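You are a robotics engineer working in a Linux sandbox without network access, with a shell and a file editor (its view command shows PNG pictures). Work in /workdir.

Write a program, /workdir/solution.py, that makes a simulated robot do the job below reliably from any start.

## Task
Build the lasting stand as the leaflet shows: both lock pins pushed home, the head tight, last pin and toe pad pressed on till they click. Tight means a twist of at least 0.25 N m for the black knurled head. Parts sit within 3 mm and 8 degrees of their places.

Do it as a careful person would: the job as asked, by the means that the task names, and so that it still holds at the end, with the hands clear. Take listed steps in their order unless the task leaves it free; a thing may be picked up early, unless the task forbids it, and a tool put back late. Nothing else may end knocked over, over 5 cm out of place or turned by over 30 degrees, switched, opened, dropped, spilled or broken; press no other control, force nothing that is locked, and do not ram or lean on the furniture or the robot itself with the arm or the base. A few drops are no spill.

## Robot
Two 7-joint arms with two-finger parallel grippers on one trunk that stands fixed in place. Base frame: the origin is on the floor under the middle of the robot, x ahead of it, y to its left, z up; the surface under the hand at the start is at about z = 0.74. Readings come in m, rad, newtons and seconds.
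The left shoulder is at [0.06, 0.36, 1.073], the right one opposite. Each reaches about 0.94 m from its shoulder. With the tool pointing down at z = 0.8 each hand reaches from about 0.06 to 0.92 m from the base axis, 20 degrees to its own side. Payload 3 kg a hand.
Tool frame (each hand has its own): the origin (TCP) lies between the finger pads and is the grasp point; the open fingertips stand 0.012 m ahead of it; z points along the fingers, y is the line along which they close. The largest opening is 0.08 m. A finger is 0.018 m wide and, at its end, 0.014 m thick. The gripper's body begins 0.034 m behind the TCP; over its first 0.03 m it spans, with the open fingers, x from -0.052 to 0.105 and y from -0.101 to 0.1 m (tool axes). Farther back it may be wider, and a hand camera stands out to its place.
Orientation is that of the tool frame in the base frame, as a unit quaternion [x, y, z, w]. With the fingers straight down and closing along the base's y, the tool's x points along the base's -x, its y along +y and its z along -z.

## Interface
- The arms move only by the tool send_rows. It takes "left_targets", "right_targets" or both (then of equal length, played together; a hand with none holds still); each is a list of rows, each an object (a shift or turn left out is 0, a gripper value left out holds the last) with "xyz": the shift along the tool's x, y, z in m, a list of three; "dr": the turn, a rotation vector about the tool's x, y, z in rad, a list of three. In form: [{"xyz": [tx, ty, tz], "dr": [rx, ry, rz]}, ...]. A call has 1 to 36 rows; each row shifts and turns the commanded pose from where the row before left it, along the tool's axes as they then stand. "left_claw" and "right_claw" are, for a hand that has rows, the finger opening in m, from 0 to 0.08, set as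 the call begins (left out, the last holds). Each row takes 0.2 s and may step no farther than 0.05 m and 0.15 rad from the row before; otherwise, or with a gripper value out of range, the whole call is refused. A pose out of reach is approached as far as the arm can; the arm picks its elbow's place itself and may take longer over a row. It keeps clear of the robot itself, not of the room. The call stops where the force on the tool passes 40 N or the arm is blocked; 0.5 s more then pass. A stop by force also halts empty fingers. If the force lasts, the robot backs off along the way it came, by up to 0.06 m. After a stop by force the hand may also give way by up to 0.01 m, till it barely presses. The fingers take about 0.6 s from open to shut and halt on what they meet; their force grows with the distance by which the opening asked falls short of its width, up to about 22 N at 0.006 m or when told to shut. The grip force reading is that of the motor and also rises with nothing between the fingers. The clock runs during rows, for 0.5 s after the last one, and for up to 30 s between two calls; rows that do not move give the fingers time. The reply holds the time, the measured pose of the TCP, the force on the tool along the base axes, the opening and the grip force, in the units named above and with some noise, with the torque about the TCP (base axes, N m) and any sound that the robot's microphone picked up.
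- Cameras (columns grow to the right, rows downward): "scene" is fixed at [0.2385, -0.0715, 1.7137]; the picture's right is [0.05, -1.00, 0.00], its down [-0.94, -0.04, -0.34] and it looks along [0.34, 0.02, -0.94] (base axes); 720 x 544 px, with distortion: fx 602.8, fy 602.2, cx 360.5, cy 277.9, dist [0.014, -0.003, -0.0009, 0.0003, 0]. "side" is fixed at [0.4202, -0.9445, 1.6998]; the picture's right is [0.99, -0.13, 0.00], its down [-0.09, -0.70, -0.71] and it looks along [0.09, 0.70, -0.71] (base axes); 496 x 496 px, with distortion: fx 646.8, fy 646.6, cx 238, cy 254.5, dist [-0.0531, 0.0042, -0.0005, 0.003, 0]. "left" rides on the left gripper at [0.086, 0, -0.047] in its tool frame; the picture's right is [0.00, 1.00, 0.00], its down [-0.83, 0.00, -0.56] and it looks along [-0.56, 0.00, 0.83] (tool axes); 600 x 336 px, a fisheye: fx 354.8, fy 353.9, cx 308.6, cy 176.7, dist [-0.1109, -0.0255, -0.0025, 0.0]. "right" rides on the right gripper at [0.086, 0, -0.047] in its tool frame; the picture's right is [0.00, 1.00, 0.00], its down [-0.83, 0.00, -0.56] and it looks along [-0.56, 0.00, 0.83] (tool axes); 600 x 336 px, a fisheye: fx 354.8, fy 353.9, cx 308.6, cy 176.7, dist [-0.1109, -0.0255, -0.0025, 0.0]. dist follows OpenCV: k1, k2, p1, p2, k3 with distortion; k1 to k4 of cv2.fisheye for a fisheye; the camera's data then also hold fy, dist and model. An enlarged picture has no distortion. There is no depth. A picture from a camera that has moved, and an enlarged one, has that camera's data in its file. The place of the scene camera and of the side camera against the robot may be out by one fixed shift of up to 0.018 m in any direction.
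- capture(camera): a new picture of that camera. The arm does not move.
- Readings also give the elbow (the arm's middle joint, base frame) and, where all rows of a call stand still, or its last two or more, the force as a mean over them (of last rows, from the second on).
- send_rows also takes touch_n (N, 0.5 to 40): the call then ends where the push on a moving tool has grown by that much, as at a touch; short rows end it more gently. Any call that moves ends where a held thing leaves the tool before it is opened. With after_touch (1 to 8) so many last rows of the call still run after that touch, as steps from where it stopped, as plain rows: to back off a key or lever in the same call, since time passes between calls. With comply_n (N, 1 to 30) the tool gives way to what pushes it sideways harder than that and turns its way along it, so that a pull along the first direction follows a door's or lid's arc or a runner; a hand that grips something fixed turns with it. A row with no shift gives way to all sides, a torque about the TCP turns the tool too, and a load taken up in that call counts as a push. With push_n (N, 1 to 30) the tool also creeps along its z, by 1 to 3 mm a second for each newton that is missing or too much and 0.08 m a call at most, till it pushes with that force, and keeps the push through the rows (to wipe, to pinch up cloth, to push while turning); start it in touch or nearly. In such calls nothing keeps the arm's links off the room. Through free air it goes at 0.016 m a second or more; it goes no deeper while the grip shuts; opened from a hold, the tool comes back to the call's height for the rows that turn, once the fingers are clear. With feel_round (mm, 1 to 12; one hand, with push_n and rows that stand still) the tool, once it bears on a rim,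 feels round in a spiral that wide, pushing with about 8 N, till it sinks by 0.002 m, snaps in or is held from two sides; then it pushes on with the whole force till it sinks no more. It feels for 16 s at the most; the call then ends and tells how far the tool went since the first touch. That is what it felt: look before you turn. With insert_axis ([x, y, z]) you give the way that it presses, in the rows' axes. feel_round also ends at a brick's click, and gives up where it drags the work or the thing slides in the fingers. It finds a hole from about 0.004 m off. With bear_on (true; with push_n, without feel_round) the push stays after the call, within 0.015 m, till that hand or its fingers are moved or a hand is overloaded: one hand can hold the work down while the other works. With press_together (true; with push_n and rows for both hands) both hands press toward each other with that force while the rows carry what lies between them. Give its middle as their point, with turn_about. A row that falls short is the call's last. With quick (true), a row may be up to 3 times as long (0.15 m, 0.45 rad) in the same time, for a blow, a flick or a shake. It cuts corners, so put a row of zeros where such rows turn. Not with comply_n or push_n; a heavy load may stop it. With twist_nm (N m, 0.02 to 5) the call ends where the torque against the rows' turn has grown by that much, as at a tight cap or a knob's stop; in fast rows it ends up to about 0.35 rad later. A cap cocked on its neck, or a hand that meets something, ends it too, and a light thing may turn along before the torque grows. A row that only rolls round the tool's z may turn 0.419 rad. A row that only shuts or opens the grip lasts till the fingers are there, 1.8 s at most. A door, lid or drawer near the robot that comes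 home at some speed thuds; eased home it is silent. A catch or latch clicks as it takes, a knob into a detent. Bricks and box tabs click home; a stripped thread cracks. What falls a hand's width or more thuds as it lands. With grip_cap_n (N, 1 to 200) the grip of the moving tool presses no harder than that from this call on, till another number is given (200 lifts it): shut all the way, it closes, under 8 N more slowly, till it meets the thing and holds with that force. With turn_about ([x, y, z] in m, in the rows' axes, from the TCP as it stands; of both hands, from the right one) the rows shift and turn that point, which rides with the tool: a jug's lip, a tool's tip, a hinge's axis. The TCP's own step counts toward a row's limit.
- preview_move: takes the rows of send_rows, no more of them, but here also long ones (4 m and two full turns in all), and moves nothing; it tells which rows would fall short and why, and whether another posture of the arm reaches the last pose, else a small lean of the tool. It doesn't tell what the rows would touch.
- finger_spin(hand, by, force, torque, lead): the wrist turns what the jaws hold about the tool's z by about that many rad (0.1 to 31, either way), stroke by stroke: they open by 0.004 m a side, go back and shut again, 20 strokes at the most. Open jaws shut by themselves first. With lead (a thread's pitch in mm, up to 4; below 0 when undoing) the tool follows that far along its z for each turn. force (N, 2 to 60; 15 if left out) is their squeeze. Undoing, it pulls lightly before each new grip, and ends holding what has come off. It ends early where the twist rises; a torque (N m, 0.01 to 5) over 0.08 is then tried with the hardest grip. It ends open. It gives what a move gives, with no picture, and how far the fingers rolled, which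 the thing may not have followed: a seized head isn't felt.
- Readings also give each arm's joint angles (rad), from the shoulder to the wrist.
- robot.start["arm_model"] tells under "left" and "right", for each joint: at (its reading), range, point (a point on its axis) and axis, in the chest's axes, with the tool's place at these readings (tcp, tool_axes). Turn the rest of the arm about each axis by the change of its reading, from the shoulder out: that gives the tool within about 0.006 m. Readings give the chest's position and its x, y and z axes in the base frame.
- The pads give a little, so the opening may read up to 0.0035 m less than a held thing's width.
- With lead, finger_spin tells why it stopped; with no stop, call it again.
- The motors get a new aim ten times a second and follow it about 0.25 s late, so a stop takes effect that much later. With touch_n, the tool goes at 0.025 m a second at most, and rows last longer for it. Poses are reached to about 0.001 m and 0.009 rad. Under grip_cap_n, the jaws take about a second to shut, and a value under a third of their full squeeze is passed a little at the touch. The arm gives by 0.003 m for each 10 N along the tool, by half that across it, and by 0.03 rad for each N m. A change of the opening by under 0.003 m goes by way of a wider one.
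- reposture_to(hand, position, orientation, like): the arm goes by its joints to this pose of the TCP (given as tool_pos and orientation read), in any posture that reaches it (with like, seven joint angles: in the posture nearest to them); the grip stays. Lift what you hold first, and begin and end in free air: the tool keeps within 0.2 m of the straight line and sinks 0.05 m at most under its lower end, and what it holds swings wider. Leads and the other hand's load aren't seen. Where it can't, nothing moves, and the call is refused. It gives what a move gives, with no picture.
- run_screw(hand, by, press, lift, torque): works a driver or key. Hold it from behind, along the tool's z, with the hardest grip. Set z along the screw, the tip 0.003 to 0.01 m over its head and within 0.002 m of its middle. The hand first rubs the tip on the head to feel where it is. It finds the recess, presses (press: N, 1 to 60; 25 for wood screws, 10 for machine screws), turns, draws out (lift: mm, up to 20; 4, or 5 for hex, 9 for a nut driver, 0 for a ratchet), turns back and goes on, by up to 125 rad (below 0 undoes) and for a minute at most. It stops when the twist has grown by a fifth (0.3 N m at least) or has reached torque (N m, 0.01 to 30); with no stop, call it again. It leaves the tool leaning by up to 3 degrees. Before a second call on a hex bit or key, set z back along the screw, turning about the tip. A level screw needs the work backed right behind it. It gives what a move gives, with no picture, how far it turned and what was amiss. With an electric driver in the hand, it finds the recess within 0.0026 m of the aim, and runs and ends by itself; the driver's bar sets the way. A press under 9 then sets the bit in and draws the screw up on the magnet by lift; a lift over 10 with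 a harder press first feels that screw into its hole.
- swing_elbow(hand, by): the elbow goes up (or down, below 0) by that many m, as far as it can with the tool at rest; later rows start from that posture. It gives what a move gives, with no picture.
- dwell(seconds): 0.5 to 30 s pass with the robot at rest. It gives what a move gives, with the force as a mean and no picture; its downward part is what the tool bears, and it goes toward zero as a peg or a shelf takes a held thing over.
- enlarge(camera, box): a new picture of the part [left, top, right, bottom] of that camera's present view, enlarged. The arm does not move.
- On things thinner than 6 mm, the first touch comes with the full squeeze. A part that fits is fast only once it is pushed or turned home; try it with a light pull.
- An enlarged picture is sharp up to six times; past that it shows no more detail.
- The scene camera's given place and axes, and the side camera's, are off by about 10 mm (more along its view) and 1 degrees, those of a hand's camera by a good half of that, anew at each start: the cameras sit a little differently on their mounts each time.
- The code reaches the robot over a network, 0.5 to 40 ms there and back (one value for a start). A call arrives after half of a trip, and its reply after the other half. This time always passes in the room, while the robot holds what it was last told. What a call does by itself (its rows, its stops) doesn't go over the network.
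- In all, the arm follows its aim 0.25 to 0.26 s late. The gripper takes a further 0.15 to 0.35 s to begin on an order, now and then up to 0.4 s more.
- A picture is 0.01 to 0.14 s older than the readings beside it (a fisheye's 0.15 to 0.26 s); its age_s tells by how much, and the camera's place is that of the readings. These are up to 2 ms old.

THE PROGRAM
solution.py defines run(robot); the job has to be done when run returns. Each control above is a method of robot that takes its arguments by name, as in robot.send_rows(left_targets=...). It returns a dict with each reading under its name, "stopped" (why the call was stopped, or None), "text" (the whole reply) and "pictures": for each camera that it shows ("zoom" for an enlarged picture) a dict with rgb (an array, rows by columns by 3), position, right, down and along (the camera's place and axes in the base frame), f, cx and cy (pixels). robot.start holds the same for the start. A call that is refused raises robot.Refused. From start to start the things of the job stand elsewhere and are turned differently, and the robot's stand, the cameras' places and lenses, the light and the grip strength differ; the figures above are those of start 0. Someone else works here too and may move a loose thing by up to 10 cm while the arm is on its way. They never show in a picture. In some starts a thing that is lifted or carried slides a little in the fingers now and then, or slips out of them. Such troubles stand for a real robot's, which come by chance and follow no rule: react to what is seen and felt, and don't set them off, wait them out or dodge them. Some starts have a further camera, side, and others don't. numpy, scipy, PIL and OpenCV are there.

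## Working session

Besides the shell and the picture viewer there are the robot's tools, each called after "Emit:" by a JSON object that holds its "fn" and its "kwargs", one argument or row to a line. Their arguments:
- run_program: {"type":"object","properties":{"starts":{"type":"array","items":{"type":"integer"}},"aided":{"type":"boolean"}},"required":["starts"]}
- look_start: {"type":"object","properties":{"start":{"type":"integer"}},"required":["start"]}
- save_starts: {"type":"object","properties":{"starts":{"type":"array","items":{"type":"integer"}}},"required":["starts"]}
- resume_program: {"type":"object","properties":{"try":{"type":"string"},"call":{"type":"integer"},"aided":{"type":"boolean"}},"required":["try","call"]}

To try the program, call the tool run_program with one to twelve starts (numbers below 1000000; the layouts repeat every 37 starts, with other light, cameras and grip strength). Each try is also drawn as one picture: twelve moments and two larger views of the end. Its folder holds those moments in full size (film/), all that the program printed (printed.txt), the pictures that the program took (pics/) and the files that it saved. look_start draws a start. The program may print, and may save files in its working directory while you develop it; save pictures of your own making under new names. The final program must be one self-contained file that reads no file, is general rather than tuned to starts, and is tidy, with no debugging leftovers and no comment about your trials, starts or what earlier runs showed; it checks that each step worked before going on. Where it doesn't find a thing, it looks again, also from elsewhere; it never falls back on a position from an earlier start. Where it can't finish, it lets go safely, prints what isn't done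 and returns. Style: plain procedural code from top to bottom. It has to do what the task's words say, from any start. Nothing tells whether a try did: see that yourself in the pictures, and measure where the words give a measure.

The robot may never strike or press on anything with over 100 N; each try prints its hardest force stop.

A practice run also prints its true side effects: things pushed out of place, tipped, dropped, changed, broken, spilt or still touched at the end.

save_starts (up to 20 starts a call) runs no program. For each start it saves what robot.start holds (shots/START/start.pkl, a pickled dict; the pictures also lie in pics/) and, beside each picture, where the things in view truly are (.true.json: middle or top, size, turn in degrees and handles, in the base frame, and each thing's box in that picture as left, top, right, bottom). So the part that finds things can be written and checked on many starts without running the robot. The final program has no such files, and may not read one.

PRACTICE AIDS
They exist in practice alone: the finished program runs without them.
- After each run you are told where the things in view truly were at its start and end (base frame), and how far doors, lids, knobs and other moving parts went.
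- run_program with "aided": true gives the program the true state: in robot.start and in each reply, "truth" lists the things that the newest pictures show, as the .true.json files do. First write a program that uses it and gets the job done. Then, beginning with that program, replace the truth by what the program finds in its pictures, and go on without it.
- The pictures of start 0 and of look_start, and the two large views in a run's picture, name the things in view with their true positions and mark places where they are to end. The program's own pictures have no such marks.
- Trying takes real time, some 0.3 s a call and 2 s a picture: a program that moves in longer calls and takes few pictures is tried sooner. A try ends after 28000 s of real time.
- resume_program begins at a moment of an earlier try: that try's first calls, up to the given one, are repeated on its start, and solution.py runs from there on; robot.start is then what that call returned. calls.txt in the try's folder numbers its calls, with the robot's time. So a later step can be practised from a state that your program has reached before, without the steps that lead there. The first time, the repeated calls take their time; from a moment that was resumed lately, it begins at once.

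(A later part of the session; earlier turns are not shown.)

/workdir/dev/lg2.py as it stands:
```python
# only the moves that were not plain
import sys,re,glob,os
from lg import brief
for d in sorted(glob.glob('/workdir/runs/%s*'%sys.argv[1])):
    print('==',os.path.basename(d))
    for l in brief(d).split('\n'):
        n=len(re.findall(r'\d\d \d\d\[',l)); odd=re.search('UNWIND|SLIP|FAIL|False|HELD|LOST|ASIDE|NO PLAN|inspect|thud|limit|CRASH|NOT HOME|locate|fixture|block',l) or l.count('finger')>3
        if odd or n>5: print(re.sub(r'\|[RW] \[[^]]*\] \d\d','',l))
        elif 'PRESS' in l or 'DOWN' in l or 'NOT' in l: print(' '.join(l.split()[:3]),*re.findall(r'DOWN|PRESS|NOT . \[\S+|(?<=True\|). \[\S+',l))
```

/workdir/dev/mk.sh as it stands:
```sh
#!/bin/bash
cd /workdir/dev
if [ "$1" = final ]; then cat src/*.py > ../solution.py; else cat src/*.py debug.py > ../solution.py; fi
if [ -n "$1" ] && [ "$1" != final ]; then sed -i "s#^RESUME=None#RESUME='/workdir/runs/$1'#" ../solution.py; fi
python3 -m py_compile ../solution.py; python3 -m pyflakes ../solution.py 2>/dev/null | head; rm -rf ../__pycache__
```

```bash
cd /workdir && rm -f dev/STOP_*; cut -c1-200 runs/060_start196/log.txt; cd dev; python3 lg.py 058_start196 440 770 | cut -c1-700
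```

```text
  912 locate white pin [-106 -306   11] z[1. 0. 0.] 0.70
  912 PLAN white pin right seat [ 7.8  0.  16.5] w22 30>30 [16. 16.]
  927      repost r  None F [ 0.3 -0.4  0.3] op 38.7 
  934   pick True 0.68 op 21.20 gf 34.60
  940   held sh 0.82 0.92 slid [ 1.2 -0.2  1.1] [ 0.4 -2.2  0.6] off [37.7  3.5  2.4] F [ 0.1  0.7 -0.5]
  943   held sh 0.81 0.89 slid [ 0.  0. -0.] [ 0.2 -0.1  0.2] off [26.5  0.3  0.4] F [ 0.2  0.9 -0.1]
  949      send_r r 2.00 stopped in row 26 (right han F [0.  1.  0.7] op 21.2 
  949   held sh 0.75 0.89 slid [-0.2  0.  -0. ] [-0.   0.1  0.1] off [5.9 0.8 0.3] F [0.  1.  0.7]
  962 locate white pin [ -10 -154  149] z[ 1.  -0.  -0.1] 0.72
  962 NOT HOME white pin [6.3 1.1 4.8] 0.78 False real 676
  962 locate white pin [ -10 -154  149] z[ 1.  -0.  -0.1] 0.71
  962 NOT HOME white pin [6.3 1.1 4.8] 0.76 False real 687
  962 PLAN white pin left seat [ 2.7  0.  19.3] w22 35>30 [16. 16.]
  972      repost l  None F [ 0.4 -1.8 -0.1] op 0.0 
  979      send_r l 2 stopped in row 22 (left hand F [-0.1  0.8  0.6] op 0.0 
  980   PRESS True
  989 locate white pin [  -5 -153  149] z[ 1.  -0.2 -0.1] 0.71
  989 HOME white pin [1.  0.9 3.2] 0.77 False real 705
  989 HOME red pin [1.  1.4 3. ] 0.80 False real 707
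== 058_start196 79 69[51 1.1 0.5]|78 69[23.1 0.7 0]|l 2.00 |79 74[17.2 0.9 0.1]|l 2.33 |l 2.33 |l 2.33 |79 73[12.2 0.5 0.1]|l 2.67 |78 75[0.9 0.4 0.2]|HOME arm [2.2 0.4 3.6] 93|R [1.2 1.2 2.9] 81|
515 head right DOWN [0.5 0.3 19] w37 10>10:82 off|r 3 |
562 head left [0 0 19] w37 1>-1:85 73[17.7 2.2 1]|84 68[10.2 0.3 0.3]|l 4.00 |86 73[0.1 0.8 0.4]|finger l None op 57.7 21.12|finger l None op 57.5 15.71|finger l TIGHT op 57.1 73|HOME head [0.7 0.8 0.4] 85|NOT R [4.9 1.2 3.2] 81|NOT R [4.9 1.3 3.2] 81|
769 red pin right [-7 -0 23] w22 -39>-35:
```

```bash
cd /workdir && dev/mk.sh && cp -r dev/src dev/src_061 && awk 'length>120' dev/src/*.py
```

```text
(no output)
```

Emit:
{"fn": "run_program", "kwargs": {
  "starts": [204,205,206,207,208,209,210,211,212,213,214,215]
}}

```text
start 204: the program ran to its end; ended at 964 s after 659 calls; force stops 0; side effects: none; picture: runs/061_start204/film.png
truly, at the start (base frame, m): steel column middle [0.654, 0.316, 0.823], turned 168.0 degrees; red lock pin middle [0.525, -0.22, 0.765], turned -90.0 degrees; yellow tack holder middle [0.497, 0.14, 0.765], turned -85.0 degrees; brass height ring middle [0.575, 0.203, 0.76], turned -14.0 degrees; blue toe arm middle [0.503, -0.033, 0.775], turned -90.0 degrees; square toe post middle [0.69, -0.23, 0.801], turned -90.0 degrees; white lock pin middle [0.52, -0.29, 0.765], turned -90.0 degrees; black knurled head middle [0.631, -0.199, 0.77], turned 77.0 degrees; steel last pin middle [0.69, -0.33, 0.792], turned -90.0 degrees; rubber toe pad middle [0.438, -0.312, 0.758], turned -105.0 degrees; stand kit board middle [0.605, -0.03, 0.759], turned -90.0 degrees; green cast foot middle [0.625, -0.029, 0.785], turned -90.0 degrees; black heel top piece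 middle [0.707, -0.457, 0.759], turned 0.0 degrees
truly, at the end (base frame, m): steel column middle [0.625, 0.014, 0.846], turned -90.0 degrees; red lock pin middle [0.605, 0.015, 0.799], turned -89.0 degrees; yellow tack holder middle [0.625, 0.05, 0.868], turned -90.0 degrees; brass height ring middle [0.625, 0.013, 0.872], turned 38.0 degrees; blue toe arm middle [0.624, -0.06, 0.898], turned -91.0 degrees; square toe post middle [0.622, -0.137, 0.928], turned -90.0 degrees; white lock pin middle [0.603, -0.137, 0.902], turned -91.0 degrees; black knurled head middle [0.625, 0.013, 0.916], turned -73.0 degrees; steel last pin middle [0.625, 0.012, 0.95], turned -112.0 degrees; rubber toe pad middle [0.622, -0.138, 0.977], turned -90.0 degrees; orange heel lift middle [0.703, -0.538, 0.758], turned 0.0 degrees; black heel top piece middle [0.707, -0.457, 0.759], turned 0.0 degrees
The stand is built.

start 205: the program ran to its end; ended at 871 s after 593 calls; force stops 0; side effects: none; picture: runs/061_start205/film.png
truly, at the start (base frame, m): steel column middle [0.644, 0.449, 0.823], turned 46.0 degrees; red lock pin middle [0.525, -0.07, 0.765], turned -90.0 degrees; yellow tack holder middle [0.512, 0.44, 0.765], turned 4.0 degrees; brass height ring middle [0.729, 0.398, 0.76], turned 80.0 degrees; blue toe arm middle [0.48, 0.22, 0.775], turned -88.0 degrees; square toe post middle [0.69, -0.08, 0.801], turned -90.0 degrees; white lock pin middle [0.52, -0.14, 0.765], turned -90.0 degrees; black knurled head middle [0.754, 0.029, 0.77], turned 14.0 degrees; steel last pin middle [0.69, -0.18, 0.792], turned -90.0 degrees; rubber toe pad middle [0.522, -0.201, 0.763], turned -28.0 degrees; green cast foot middle [0.625, 0.121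, 0.785], turned -90.0 degrees; stand kit board middle [0.605, 0.12, 0.759], turned -90.0 degrees
truly, at the end (base frame, m): steel column middle [0.626, 0.166, 0.846], turned 91.0 degrees; red lock pin middle [0.607, 0.166, 0.799], turned -88.0 degrees; yellow tack holder middle [0.626, 0.202, 0.868], turned -89.0 degrees; brass height ring middle [0.626, 0.164, 0.872], turned 30.0 degrees; blue toe arm middle [0.626, 0.091, 0.898], turned -90.0 degrees; square toe post middle [0.626, 0.014, 0.928], turned -91.0 degrees; white lock pin middle [0.607, 0.015, 0.902], turned -91.0 degrees; black knurled head middle [0.626, 0.164, 0.916], turned 36.0 degrees; steel last pin middle [0.626, 0.163, 0.95], turned -119.0 degrees; rubber toe pad middle [0.626, 0.013, 0.977], turned -90.0 degrees; orange heel lift middle [0.703, -0.388, 0.758], turned 0.0 degrees; black heel top piece middle [0.707, -0.307, 0.759], turned 0.0 degrees
The stand is built.

start 206: the program ran to its end; ended at 838 s after 572 calls; force stops 0; side effects: none; picture: runs/061_start206/film.png
truly, at the start (base frame, m): steel column middle [0.738, 0.262, 0.823], turned 175.0 degrees; red lock pin middle [0.525, -0.07, 0.765], turned -90.0 degrees; yellow tack holder middle [0.547, 0.382, 0.765], turned 35.0 degrees; brass height ring middle [0.529, 0.267, 0.76], turned -173.0 degrees; blue toe arm middle [0.503, 0.131, 0.775], turned 76.0 degrees; square toe post middle [0.69, -0.08, 0.801], turned -90.0 degrees; white lock pin middle [0.52, -0.14, 0.765], turned -90.0 degrees; black knurled head middle [0.75, -0.129, 0.77], turned -57.0 degrees; steel last pin middle [0.69, -0.18, 0.792], turned -90.0 degrees; rubber toe pad middle [0.446, -0.134, 0.76], turned -76.0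 degrees; green cast foot middle [0.625, 0.121, 0.785], turned -90.0 degrees; black heel top piece middle [0.707, -0.307, 0.759], turned 0.0 degrees; stand kit board middle [0.605, 0.12, 0.759], turned -90.0 degrees; left-foot cork filler middle [0.813, -0.307, 0.757], turned 0.0 degrees; orange heel lift middle [0.703, -0.388, 0.758], turned 0.0 degrees
truly, at the end (base frame, m): steel column middle [0.624, 0.169, 0.846], turned -90.0 degrees; red lock pin middle [0.605, 0.17, 0.8], turned -90.0 degrees; yellow tack holder middle [0.624, 0.205, 0.868], turned -90.0 degrees; brass height ring middle [0.624, 0.168, 0.872], turned 161.0 degrees; blue toe arm middle [0.623, 0.095, 0.898], turned -91.0 degrees; square toe post middle [0.621, 0.016, 0.928], turned -91.0 degrees; white lock pin middle [0.602, 0.018, 0.902], turned -91.0 degrees; black knurled head middle [0.624, 0.167, 0.916], turned -113.0 degrees; steel last pin middle [0.624, 0.167, 0.95], turned 179.0 degrees; rubber toe pad middle [0.621, 0.015, 0.977], turned -91.0 degrees; orange heel lift middle [0.703, -0.388, 0.758], turned 0.0 degrees; black heel top piece middle [0.707, -0.307, 0.759], turned 0.0 degrees
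The stand is built.

start 207: the program ran to its end; ended at 1013 s after 623 calls; force stops 0; side effects: none; picture: runs/061_start207/film.png
truly, at the start (base frame, m): steel column middle [0.77, 0.319, 0.823], turned -78.0 degrees; red lock pin middle [0.675, -0.17, 0.765], turned -90.0 degrees; yellow tack holder middle [0.649, 0.306, 0.765], turned 111.0 degrees; brass height ring middle [0.762, 0.224, 0.76], turned -99.0 degrees; blue toe arm middle [0.611, 0.074, 0.775], turned 84.0 degrees; square toe post middle [0.84, -0.18, 0.801], turned -90.0 degrees; white lock pin middle [0.67, -0.24, 0.765], turned -90.0 degrees; black knurled head middle [0.677, -0.371, 0.758], turned -178.0 degrees; steel last pin middle [0.84, -0.28, 0.792], turned -90.0 degrees; rubber toe pad middle [0.774, -0.294, 0.763], turned -54.0 degrees; green cast foot middle [0.775, 0.021, 0.785], turned -90.0 degrees
truly, at the end (base frame, m): steel column middle [0.775, 0.064, 0.846], turned -90.0 degrees; red lock pin middle [0.755, 0.065, 0.799], turned -89.0 degrees; yellow tack holder middle [0.775, 0.1, 0.868], turned -90.0 degrees; brass height ring middle [0.775, 0.063, 0.872], turned 14.0 degrees; blue toe arm middle [0.774, -0.01, 0.898], turned -91.0 degrees; square toe post middle [0.772, -0.088, 0.928], turned -91.0 degrees; white lock pin middle [0.753, -0.087, 0.902], turned -90.0 degrees; black knurled head middle [0.775, 0.062, 0.916], turned -100.0 degrees; steel last pin middle [0.775, 0.062, 0.95], turned 13.0 degrees; rubber toe pad middle [0.772, -0.089, 0.977], turned -90.0 degrees
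The stand is built.

start 208: the program ran to its end; ended at 821 s after 542 calls; force stops 0; side effects: none; picture: runs/061_start208/film.png
truly, at the start (base frame, m): steel column middle [0.657, 0.181, 0.823], turned 20.0 degrees; red lock pin middle [0.525, -0.17, 0.765], turned -90.0 degrees; yellow tack holder middle [0.467, 0.294, 0.765], turned 135.0 degrees; brass height ring middle [0.579, 0.183, 0.76], turned -123.0 degrees; blue toe arm middle [0.475, 0.084, 0.775], turned -63.0 degrees; square toe post middle [0.69, -0.18, 0.801], turned -90.0 degrees; white lock pin middle [0.52, -0.24, 0.765], turned -90.0 degrees; black knurled head middle [0.753, -0.238, 0.77], turned -12.0 degrees; steel last pin middle [0.69, -0.28, 0.792], turned -90.0 degrees; rubber toe pad middle [0.779, -0.073, 0.755], turned 159.0 degrees; stand kit board middle [0.605, 0.02, 0.759], turned -90.0 degrees; green cast foot middle [0.625, 0.021, 0.785], turned -90.0 degrees; black heel top piece middle [0.708, -0.407, 0.759], turned 0.0 degrees; left-foot cork filler middle [0.814, -0.406, 0.757], turned 0.0 degrees; orange heel lift middle [0.703, -0.488, 0.758], turned 0.0 degrees; cream heel lift middle [0.783, -0.488, 0.758], turned 0.0 degrees
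truly, at the end (base frame, m): steel column middle [0.626, 0.064, 0.846], turned 90.0 degrees; red lock pin middle [0.606, 0.065, 0.799], turned -89.0 degrees; yellow tack holder middle [0.626, 0.101, 0.868], turned -90.0 degrees; brass height ring middle [0.626, 0.063, 0.872], turned -151.0 degrees; blue toe arm middle [0.626, -0.01, 0.898], turned -91.0 degrees; square toe post middle [0.625, -0.087, 0.928], turned -91.0 degrees; white lock pin middle [0.606, -0.086, 0.902], turned -91.0 degrees; black knurled head middle [0.626, 0.063, 0.916], turned -123.0 degrees; steel last pin middle [0.626, 0.062, 0.95], turned -4.0 degrees; rubber toe pad middle [0.626, -0.088, 0.977], turned 90.0 degrees; orange heel lift middle [0.703, -0.488, 0.758], turned 0.0 degrees; black heel top piece middle [0.708, -0.407, 0.759], turned 0.0 degrees
The stand is built.

start 209: the program ran to its end; ended at 947 s after 647 calls; force stops 0; side effects: none; picture: runs/061_start209/film.png
truly, at the start (base frame, m): steel column middle [0.547, 0.25, 0.823], turned -26.0 degrees; red lock pin middle [0.525, -0.17, 0.765], turned -90.0 degrees; yellow tack holder middle [0.552, 0.368, 0.765], turned -15.0 degrees; brass height ring middle [0.716, 0.338, 0.76], turned -136.0 degrees; blue toe arm middle [0.424, 0.109, 0.761], turned 95.0 degrees; square toe post middle [0.69, -0.18, 0.801], turned -90.0 degrees; white lock pin middle [0.52, -0.24, 0.765], turned -90.0 degrees; black knurled head middle [0.522, 0.007, 0.77], turned -63.0 degrees; steel last pin middle [0.69, -0.28, 0.792], turned -90.0 degrees; rubber toe pad middle [0.749, -0.169, 0.763], turned 171.0 degrees; stand kit board middle [0.605, 0.02, 0.759], turned -90.0 degrees; green cast foot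 middle [0.625, 0.021, 0.785], turned -90.0 degrees; black heel top piece middle [0.707, -0.407, 0.759], turned 0.0 degrees; stand leaflet middle [0.936, 0.164, 0.873], turned -83.0 degrees; orange heel lift middle [0.703, -0.488, 0.758], turned 0.0 degrees; left-foot cork filler middle [0.813, -0.407, 0.757], turned 0.0 degrees
truly, at the end (base frame, m): steel column middle [0.625, 0.063, 0.846], turned 90.0 degrees; red lock pin middle [0.606, 0.064, 0.8], turned -91.0 degrees; yellow tack holder middle [0.625, 0.099, 0.868], turned -91.0 degrees; brass height ring middle [0.625, 0.061, 0.872], turned 163.0 degrees; blue toe arm middle [0.624, -0.011, 0.898], turned -91.0 degrees; square toe post middle [0.622, -0.089, 0.928], turned -91.0 degrees; white lock pin middle [0.603, -0.088, 0.902], turned -93.0 degrees; black knurled head middle [0.625, 0.061, 0.916], turned -88.0 degrees; steel last pin middle [0.625, 0.061, 0.95], turned -68.0 degrees; rubber toe pad middle [0.622, -0.09, 0.977], turned 89.0 degrees; orange heel lift middle [0.703, -0.488, 0.758], turned 0.0 degrees; black heel top piece middle [0.707, -0.407, 0.759], turned 0.0 degrees
The stand is built.

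start 210: the program ran to its end; ended at 923 s after 647 calls; force stops 1, the hardest at 40 N; side effects: none; picture: runs/061_start210/film.png
truly, at the start (base frame, m): steel column middle [0.638, 0.211, 0.823], turned -7.0 degrees; red lock pin middle [0.625, -0.12, 0.765], turned -90.0 degrees; yellow tack holder middle [0.634, 0.395, 0.765], turned -154.0 degrees; brass height ring middle [0.534, 0.252, 0.746], turned -58.0 degrees; blue toe arm middle [0.603, 0.067, 0.775], turned -90.0 degrees; square toe post middle [0.79, -0.13, 0.801], turned -90.0 degrees; white lock pin middle [0.62, -0.19, 0.765], turned -90.0 degrees; black knurled head middle [0.682, -0.321, 0.759], turned 1.0 degrees; steel last pin middle [0.79, -0.23, 0.792], turned -90.0 degrees; rubber toe pad middle [0.74, -0.247, 0.763], turned 178.0 degrees; green cast foot middle [0.725, 0.071, 0.785], turned -90.0 degrees; stand kit board middle [0.705, 0.07, 0.759], turned -90.0 degrees
truly, at the end (base frame, m): steel column middle [0.729, 0.109, 0.846], turned -89.0 degrees; red lock pin middle [0.71, 0.11, 0.8], turned -84.0 degrees; yellow tack holder middle [0.729, 0.146, 0.868], turned -90.0 degrees; brass height ring middle [0.729, 0.109, 0.872], turned -42.0 degrees; blue toe arm middle [0.73, 0.035, 0.898], turned -89.0 degrees; square toe post middle [0.731, -0.042, 0.928], turned -89.0 degrees; white lock pin middle [0.712, -0.042, 0.902], turned -87.0 degrees; black knurled head middle [0.729, 0.108, 0.916], turned -35.0 degrees; steel last pin middle [0.729, 0.107, 0.95], turned -127.0 degrees; rubber toe pad middle [0.731, -0.043, 0.977], turned 92.0 degrees
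The stand is built.

start 211: the program ran to its end; ended at 1065 s after 669 calls; force stops 0; side effects: none; picture: runs/061_start211/film.png
truly, at the start (base frame, m): steel column middle [0.583, 0.302, 0.823], turned -108.0 degrees; red lock pin middle [0.625, -0.22, 0.765], turned -90.0 degrees; yellow tack holder middle [0.69, 0.305, 0.765], turned 112.0 degrees; brass height ring middle [0.838, 0.095, 0.76], turned -87.0 degrees; blue toe arm middle [0.533, 0.059, 0.767], turned -91.0 degrees; square toe post middle [0.79, -0.23, 0.801], turned -90.0 degrees; white lock pin middle [0.62, -0.29, 0.765], turned -90.0 degrees; black knurled head middle [0.871, -0.125, 0.763], turned 74.0 degrees; steel last pin middle [0.79, -0.33, 0.792], turned -90.0 degrees; rubber toe pad middle [0.701, -0.22, 0.763], turned 15.0 degrees; stand kit board middle [0.705, -0.03, 0.759], turned -90.0 degrees; green cast foot middle [0.725, -0.029, 0.785], turned -90.0 degrees
truly, at the end (base frame, m): steel column middle [0.725, 0.014, 0.846], turned 90.0 degrees; red lock pin middle [0.706, 0.015, 0.799], turned -89.0 degrees; yellow tack holder middle [0.725, 0.05, 0.868], turned -90.0 degrees; brass height ring middle [0.725, 0.013, 0.872], turned 134.0 degrees; blue toe arm middle [0.724, -0.06, 0.898], turned -91.0 degrees; square toe post middle [0.722, -0.137, 0.928], turned -91.0 degrees; white lock pin middle [0.703, -0.137, 0.902], turned -89.0 degrees; black knurled head middle [0.725, 0.012, 0.916], turned -31.0 degrees; steel last pin middle [0.725, 0.012, 0.95], turned -153.0 degrees; rubber toe pad middle [0.722, -0.138, 0.977], turned 89.0 degrees
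The stand is built.

start 212: the program ran to its end; ended at 1070 s after 679 calls; force stops 0; side effects: none; picture: runs/061_start212/film.png
truly, at the start (base frame, m): steel column middle [0.573, 0.084, 0.823], turned -134.0 degrees; red lock pin middle [0.625, -0.27, 0.765], turned -90.0 degrees; yellow tack holder middle [0.634, 0.234, 0.765], turned 37.0 degrees; brass height ring middle [0.523, 0.148, 0.746], turned 117.0 degrees; blue toe arm middle [0.83, 0.012, 0.775], turned -85.0 degrees; square toe post middle [0.79, -0.28, 0.801], turned -90.0 degrees; white lock pin middle [0.62, -0.34, 0.765], turned -90.0 degrees; black knurled head middle [0.538, 0.003, 0.763], turned 76.0 degrees; steel last pin middle [0.79, -0.38, 0.792], turned -90.0 degrees; rubber toe pad middle [0.712, -0.431, 0.763], turned 81.0 degrees; green cast foot middle [0.725, -0.079, 0.785], turned -90.0 degrees; stand kit board middle [0.705, -0.08, 0.759], turned -90.0 degrees; stand leaflet middle [1.01, 0.077, 0.873], turned -95.0 degrees
truly, at the end (base frame, m): steel column middle [0.725, -0.036, 0.846], turned -90.0 degrees; red lock pin middle [0.706, -0.035, 0.8], turned -91.0 degrees; yellow tack holder middle [0.725, 0.0, 0.868], turned -90.0 degrees; brass height ring middle [0.725, -0.037, 0.872], turned -29.0 degrees; blue toe arm middle [0.725, -0.11, 0.898], turned -91.0 degrees; square toe post middle [0.724, -0.187, 0.928], turned -91.0 degrees; white lock pin middle [0.705, -0.187, 0.902], turned -91.0 degrees; black knurled head middle [0.725, -0.037, 0.916], turned -37.0 degrees; steel last pin middle [0.725, -0.038, 0.95], turned -115.0 degrees; rubber toe pad middle [0.724, -0.188, 0.977], turned 90.0 degrees
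The stand is built.

start 213: the program ran to its end; ended at 878 s after 595 calls; force stops 0; side effects: none; picture: runs/061_start213/film.png
truly, at the start (base frame, m): steel column middle [0.645, 0.126, 0.823], turned 131.0 degrees; red lock pin middle [0.625, -0.22, 0.765], turned -90.0 degrees; yellow tack holder middle [0.667, 0.32, 0.765], turned 170.0 degrees; brass height ring middle [0.808, 0.311, 0.76], turned -132.0 degrees; blue toe arm middle [0.522, 0.059, 0.761], turned -94.0 degrees; square toe post middle [0.79, -0.23, 0.801], turned -90.0 degrees; white lock pin middle [0.62, -0.29, 0.765], turned -90.0 degrees; black knurled head middle [0.528, -0.296, 0.756], turned 114.0 degrees; steel last pin middle [0.79, -0.33, 0.792], turned -90.0 degrees; rubber toe pad middle [0.714, -0.42, 0.749], turned -8.0 degrees; green cast foot middle [0.725, -0.029, 0.785], turned -90.0 degrees; stand kit board middle [0.705, -0.03, 0.759], turned -90.0 degrees
truly, at the end (base frame, m): steel column middle [0.725, 0.014, 0.846], turned 90.0 degrees; red lock pin middle [0.706, 0.015, 0.799], turned -89.0 degrees; yellow tack holder middle [0.726, 0.05, 0.868], turned -91.0 degrees; brass height ring middle [0.726, 0.013, 0.872], turned -78.0 degrees; blue toe arm middle [0.725, -0.06, 0.898], turned -91.0 degrees; square toe post middle [0.724, -0.137, 0.928], turned -91.0 degrees; white lock pin middle [0.706, -0.137, 0.902], turned -91.0 degrees; black knurled head middle [0.725, 0.012, 0.916], turned -155.0 degrees; steel last pin middle [0.725, 0.012, 0.95], turned -88.0 degrees; rubber toe pad middle [0.724, -0.139, 0.977], turned -91.0 degrees
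The stand is built.

start 214: the program ran to its end; ended at 1041 s after 698 calls; force stops 0; side effects: none; picture: runs/061_start214/film.png
truly, at the start (base frame, m): steel column middle [0.666, 0.15, 0.823], turned -102.0 degrees; red lock pin middle [0.675, -0.22, 0.765], turned -90.0 degrees; yellow tack holder middle [0.621, 0.248, 0.765], turned 87.0 degrees; brass height ring middle [0.851, 0.317, 0.76], turned -19.0 degrees; blue toe arm middle [0.653, -0.033, 0.775], turned -90.0 degrees; square toe post middle [0.84, -0.23, 0.801], turned -90.0 degrees; white lock pin middle [0.67, -0.29, 0.765], turned -90.0 degrees; black knurled head middle [0.568, -0.087, 0.756], turned -1.0 degrees; steel last pin middle [0.84, -0.33, 0.792], turned -90.0 degrees; rubber toe pad middle [0.889, -0.185, 0.763], turned 77.0 degrees; stand kit board middle [0.755, -0.03, 0.759], turned -90.0 degrees; green cast foot middle [0.775, -0.029, 0.785], turned -90.0 degrees
truly, at the end (base frame, m): steel column middle [0.775, 0.014, 0.846], turned 90.0 degrees; red lock pin middle [0.755, 0.015, 0.799], turned -91.0 degrees; yellow tack holder middle [0.775, 0.05, 0.868], turned -90.0 degrees; brass height ring middle [0.775, 0.013, 0.872], turned -96.0 degrees; blue toe arm middle [0.774, -0.06, 0.898], turned -91.0 degrees; square toe post middle [0.773, -0.137, 0.928], turned -92.0 degrees; white lock pin middle [0.755, -0.137, 0.902], turned -90.0 degrees; black knurled head middle [0.775, 0.012, 0.916], turned -96.0 degrees; steel last pin middle [0.775, 0.012, 0.95], turned -83.0 degrees; rubber toe pad middle [0.773, -0.138, 0.977], turned 90.0 degrees
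The stand is built.

start 215: the program ran to its end; ended at 871 s after 579 calls; force stops 0; side effects: none; picture: runs/061_start215/film.png
truly, at the start (base frame, m): steel column middle [0.717, 0.273, 0.823], turned -77.0 degrees; red lock pin middle [0.525, -0.22, 0.765], turned -90.0 degrees; yellow tack holder middle [0.582, 0.205, 0.765], turned 53.0 degrees; brass height ring middle [0.447, 0.136, 0.756], turned 130.0 degrees; blue toe arm middle [0.503, -0.033, 0.775], turned -90.0 degrees; square toe post middle [0.69, -0.23, 0.801], turned -90.0 degrees; white lock pin middle [0.52, -0.29, 0.765], turned -90.0 degrees; black knurled head middle [0.775, -0.347, 0.763], turned -152.0 degrees; steel last pin middle [0.69, -0.33, 0.792], turned -90.0 degrees; rubber toe pad middle [0.608, -0.211, 0.763], turned 32.0 degrees; green cast foot middle [0.625, -0.029, 0.785], turned -90.0 degrees; stand kit board middle [0.605, -0.03, 0.759], turned -90.0 degrees; black heel top piece middle [0.708, -0.457, 0.759], turned 0.0 degrees
truly, at the end (base frame, m): steel column middle [0.625, 0.014, 0.846], turned -90.0 degrees; red lock pin middle [0.606, 0.015, 0.799], turned -89.0 degrees; yellow tack holder middle [0.625, 0.05, 0.868], turned -90.0 degrees; brass height ring middle [0.625, 0.013, 0.872], turned 104.0 degrees; blue toe arm middle [0.624, -0.06, 0.898], turned -91.0 degrees; square toe post middle [0.622, -0.138, 0.928], turned -91.0 degrees; white lock pin middle [0.603, -0.137, 0.902], turned -91.0 degrees; black knurled head middle [0.625, 0.013, 0.916], turned 40.0 degrees; steel last pin middle [0.625, 0.012, 0.95], turned 167.0 degrees; rubber toe pad middle [0.622, -0.139, 0.977], turned 89.0 degrees; orange heel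 lift middle [0.703, -0.538, 0.758], turned 0.0 degrees; black heel top piece middle [0.708, -0.457, 0.759], turned 0.0 degrees
The stand is built.
```

```bash
cd /workdir/dev; grep -E "UNW|40 N|FAILED|ASIDE|NO PLAN|LOST|HELD\?|CLEARING" ../runs/061_*/log.txt | cut -c12-150; grep -B4 -A3 "40 N" ../runs/061_start210/log.txt | cut -c1-150; grep "HOME red" ../runs/061_start210/log.txt | tail -2; python3 lg2.py 061 | grep -c SLIP
```

```text
_start204/log.txt:  810   UNWIND left [-1.2 -1.2  2.   1.5  0.6  0.7 -2.2] 
_start204/log.txt:  821   UNWOUND left [-0.1  0.1  0.1  1.8 -0.   1.1  0. ]
_start204/log.txt:  877   UNWIND left [-1.5 -0.8  2.6  1.5 -0.   0.6 -2.2] 
_start204/log.txt:  889   UNWOUND left [-0.   0.1  0.   1.8 -0.   1.1  0. ]
_start207/log.txt:  907   UNWIND left [-1.8 -1.1  2.4  1.3 -0.2  0.5 -1.9] 
_start207/log.txt:  918   UNWOUND left [-0.   0.1  0.1  1.8 -0.   1.1  0. ]
_start210/log.txt:  656      finger l  the force on the tool passed its limit at 40 N (the readings are from after the stop); the commanded
_start213/log.txt:  146   UNWIND left [-1.5 -1.1  2.1  1.5  0.7  0.7  0.6] 
_start213/log.txt:  156   UNWOUND left [-0.   0.1  0.   1.8 -0.   1.1  0. ]
_start213/log.txt:  749   UNWIND left [-1.6 -1.1  2.3  1.3 -0.   0.6 -1.9] 
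_start213/log.txt:  759   UNWOUND left [-0.   0.1  0.   1.9 -0.   1.1  0. ]
_start214/log.txt:  211   CLEARING pad post
_start215/log.txt:  770   UNWIND left [-1.4 -1.   2.3  1.5  0.   0.6 -1.9] 
_start215/log.txt:  781   UNWOUND left [-0.   0.1  0.   1.9 -0.   1.1 -0. ]
  517      send_r l  stopped in row 6 (left hand): it sank and bears again, or is held from two sides; the commanded pose is now the measured one F [ 
  517   held sh 0.86 0.76 slid [0.2 0.1 0.3] [-0.1  1.  -1.8] off [0.3 2.  1.1] F [ 0.2 -0.2 -2.4]
  588      finger l  None F [-0.1  0.1  0.9] op 56.4 18.33
  654      finger l  None F [0.4 0.5 0.6] op 55.7 15.53
  656      finger l  the force on the tool passed its limit at 40 N (the readings are from after the stop); the commanded pose is now the measured one
  695      finger l  the twist at the wrist rose to the torque asked for F [-0.4  0.2 -1.3] op 57.3 4.47
  707 locate head [  3  -6 162] z[0. 0. 1.] 0.78
  707 HOME head [0.1 2.9 0.2] 0.84 True real 1295
  921 HOME red pin [0.9 1.2 2.9] 0.83 False real 1648
  921 HOME red pin [0.9 1.3 3. ] 0.83 False real 1657
3
```

```bash
cd /workdir && dev/mk.sh final && cp solution.py dev/solution_final_061.py && wc -l solution.py && grep -n -i -E "open\(|pickle|truth|RESUME|imwrite|start [0-9]|trial" solution.py; tail -n 8 solution.py
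```

```text
1806 solution.py


def run(robot):
    job = prepare(robot)
    if calibrate(job) and take_stock(job):
        build(job)
    missing = [name for name in STEPS if not job.things[name].seated]
    print("Not done: " + ", ".join(missing) if missing else "The stand is built.")
```

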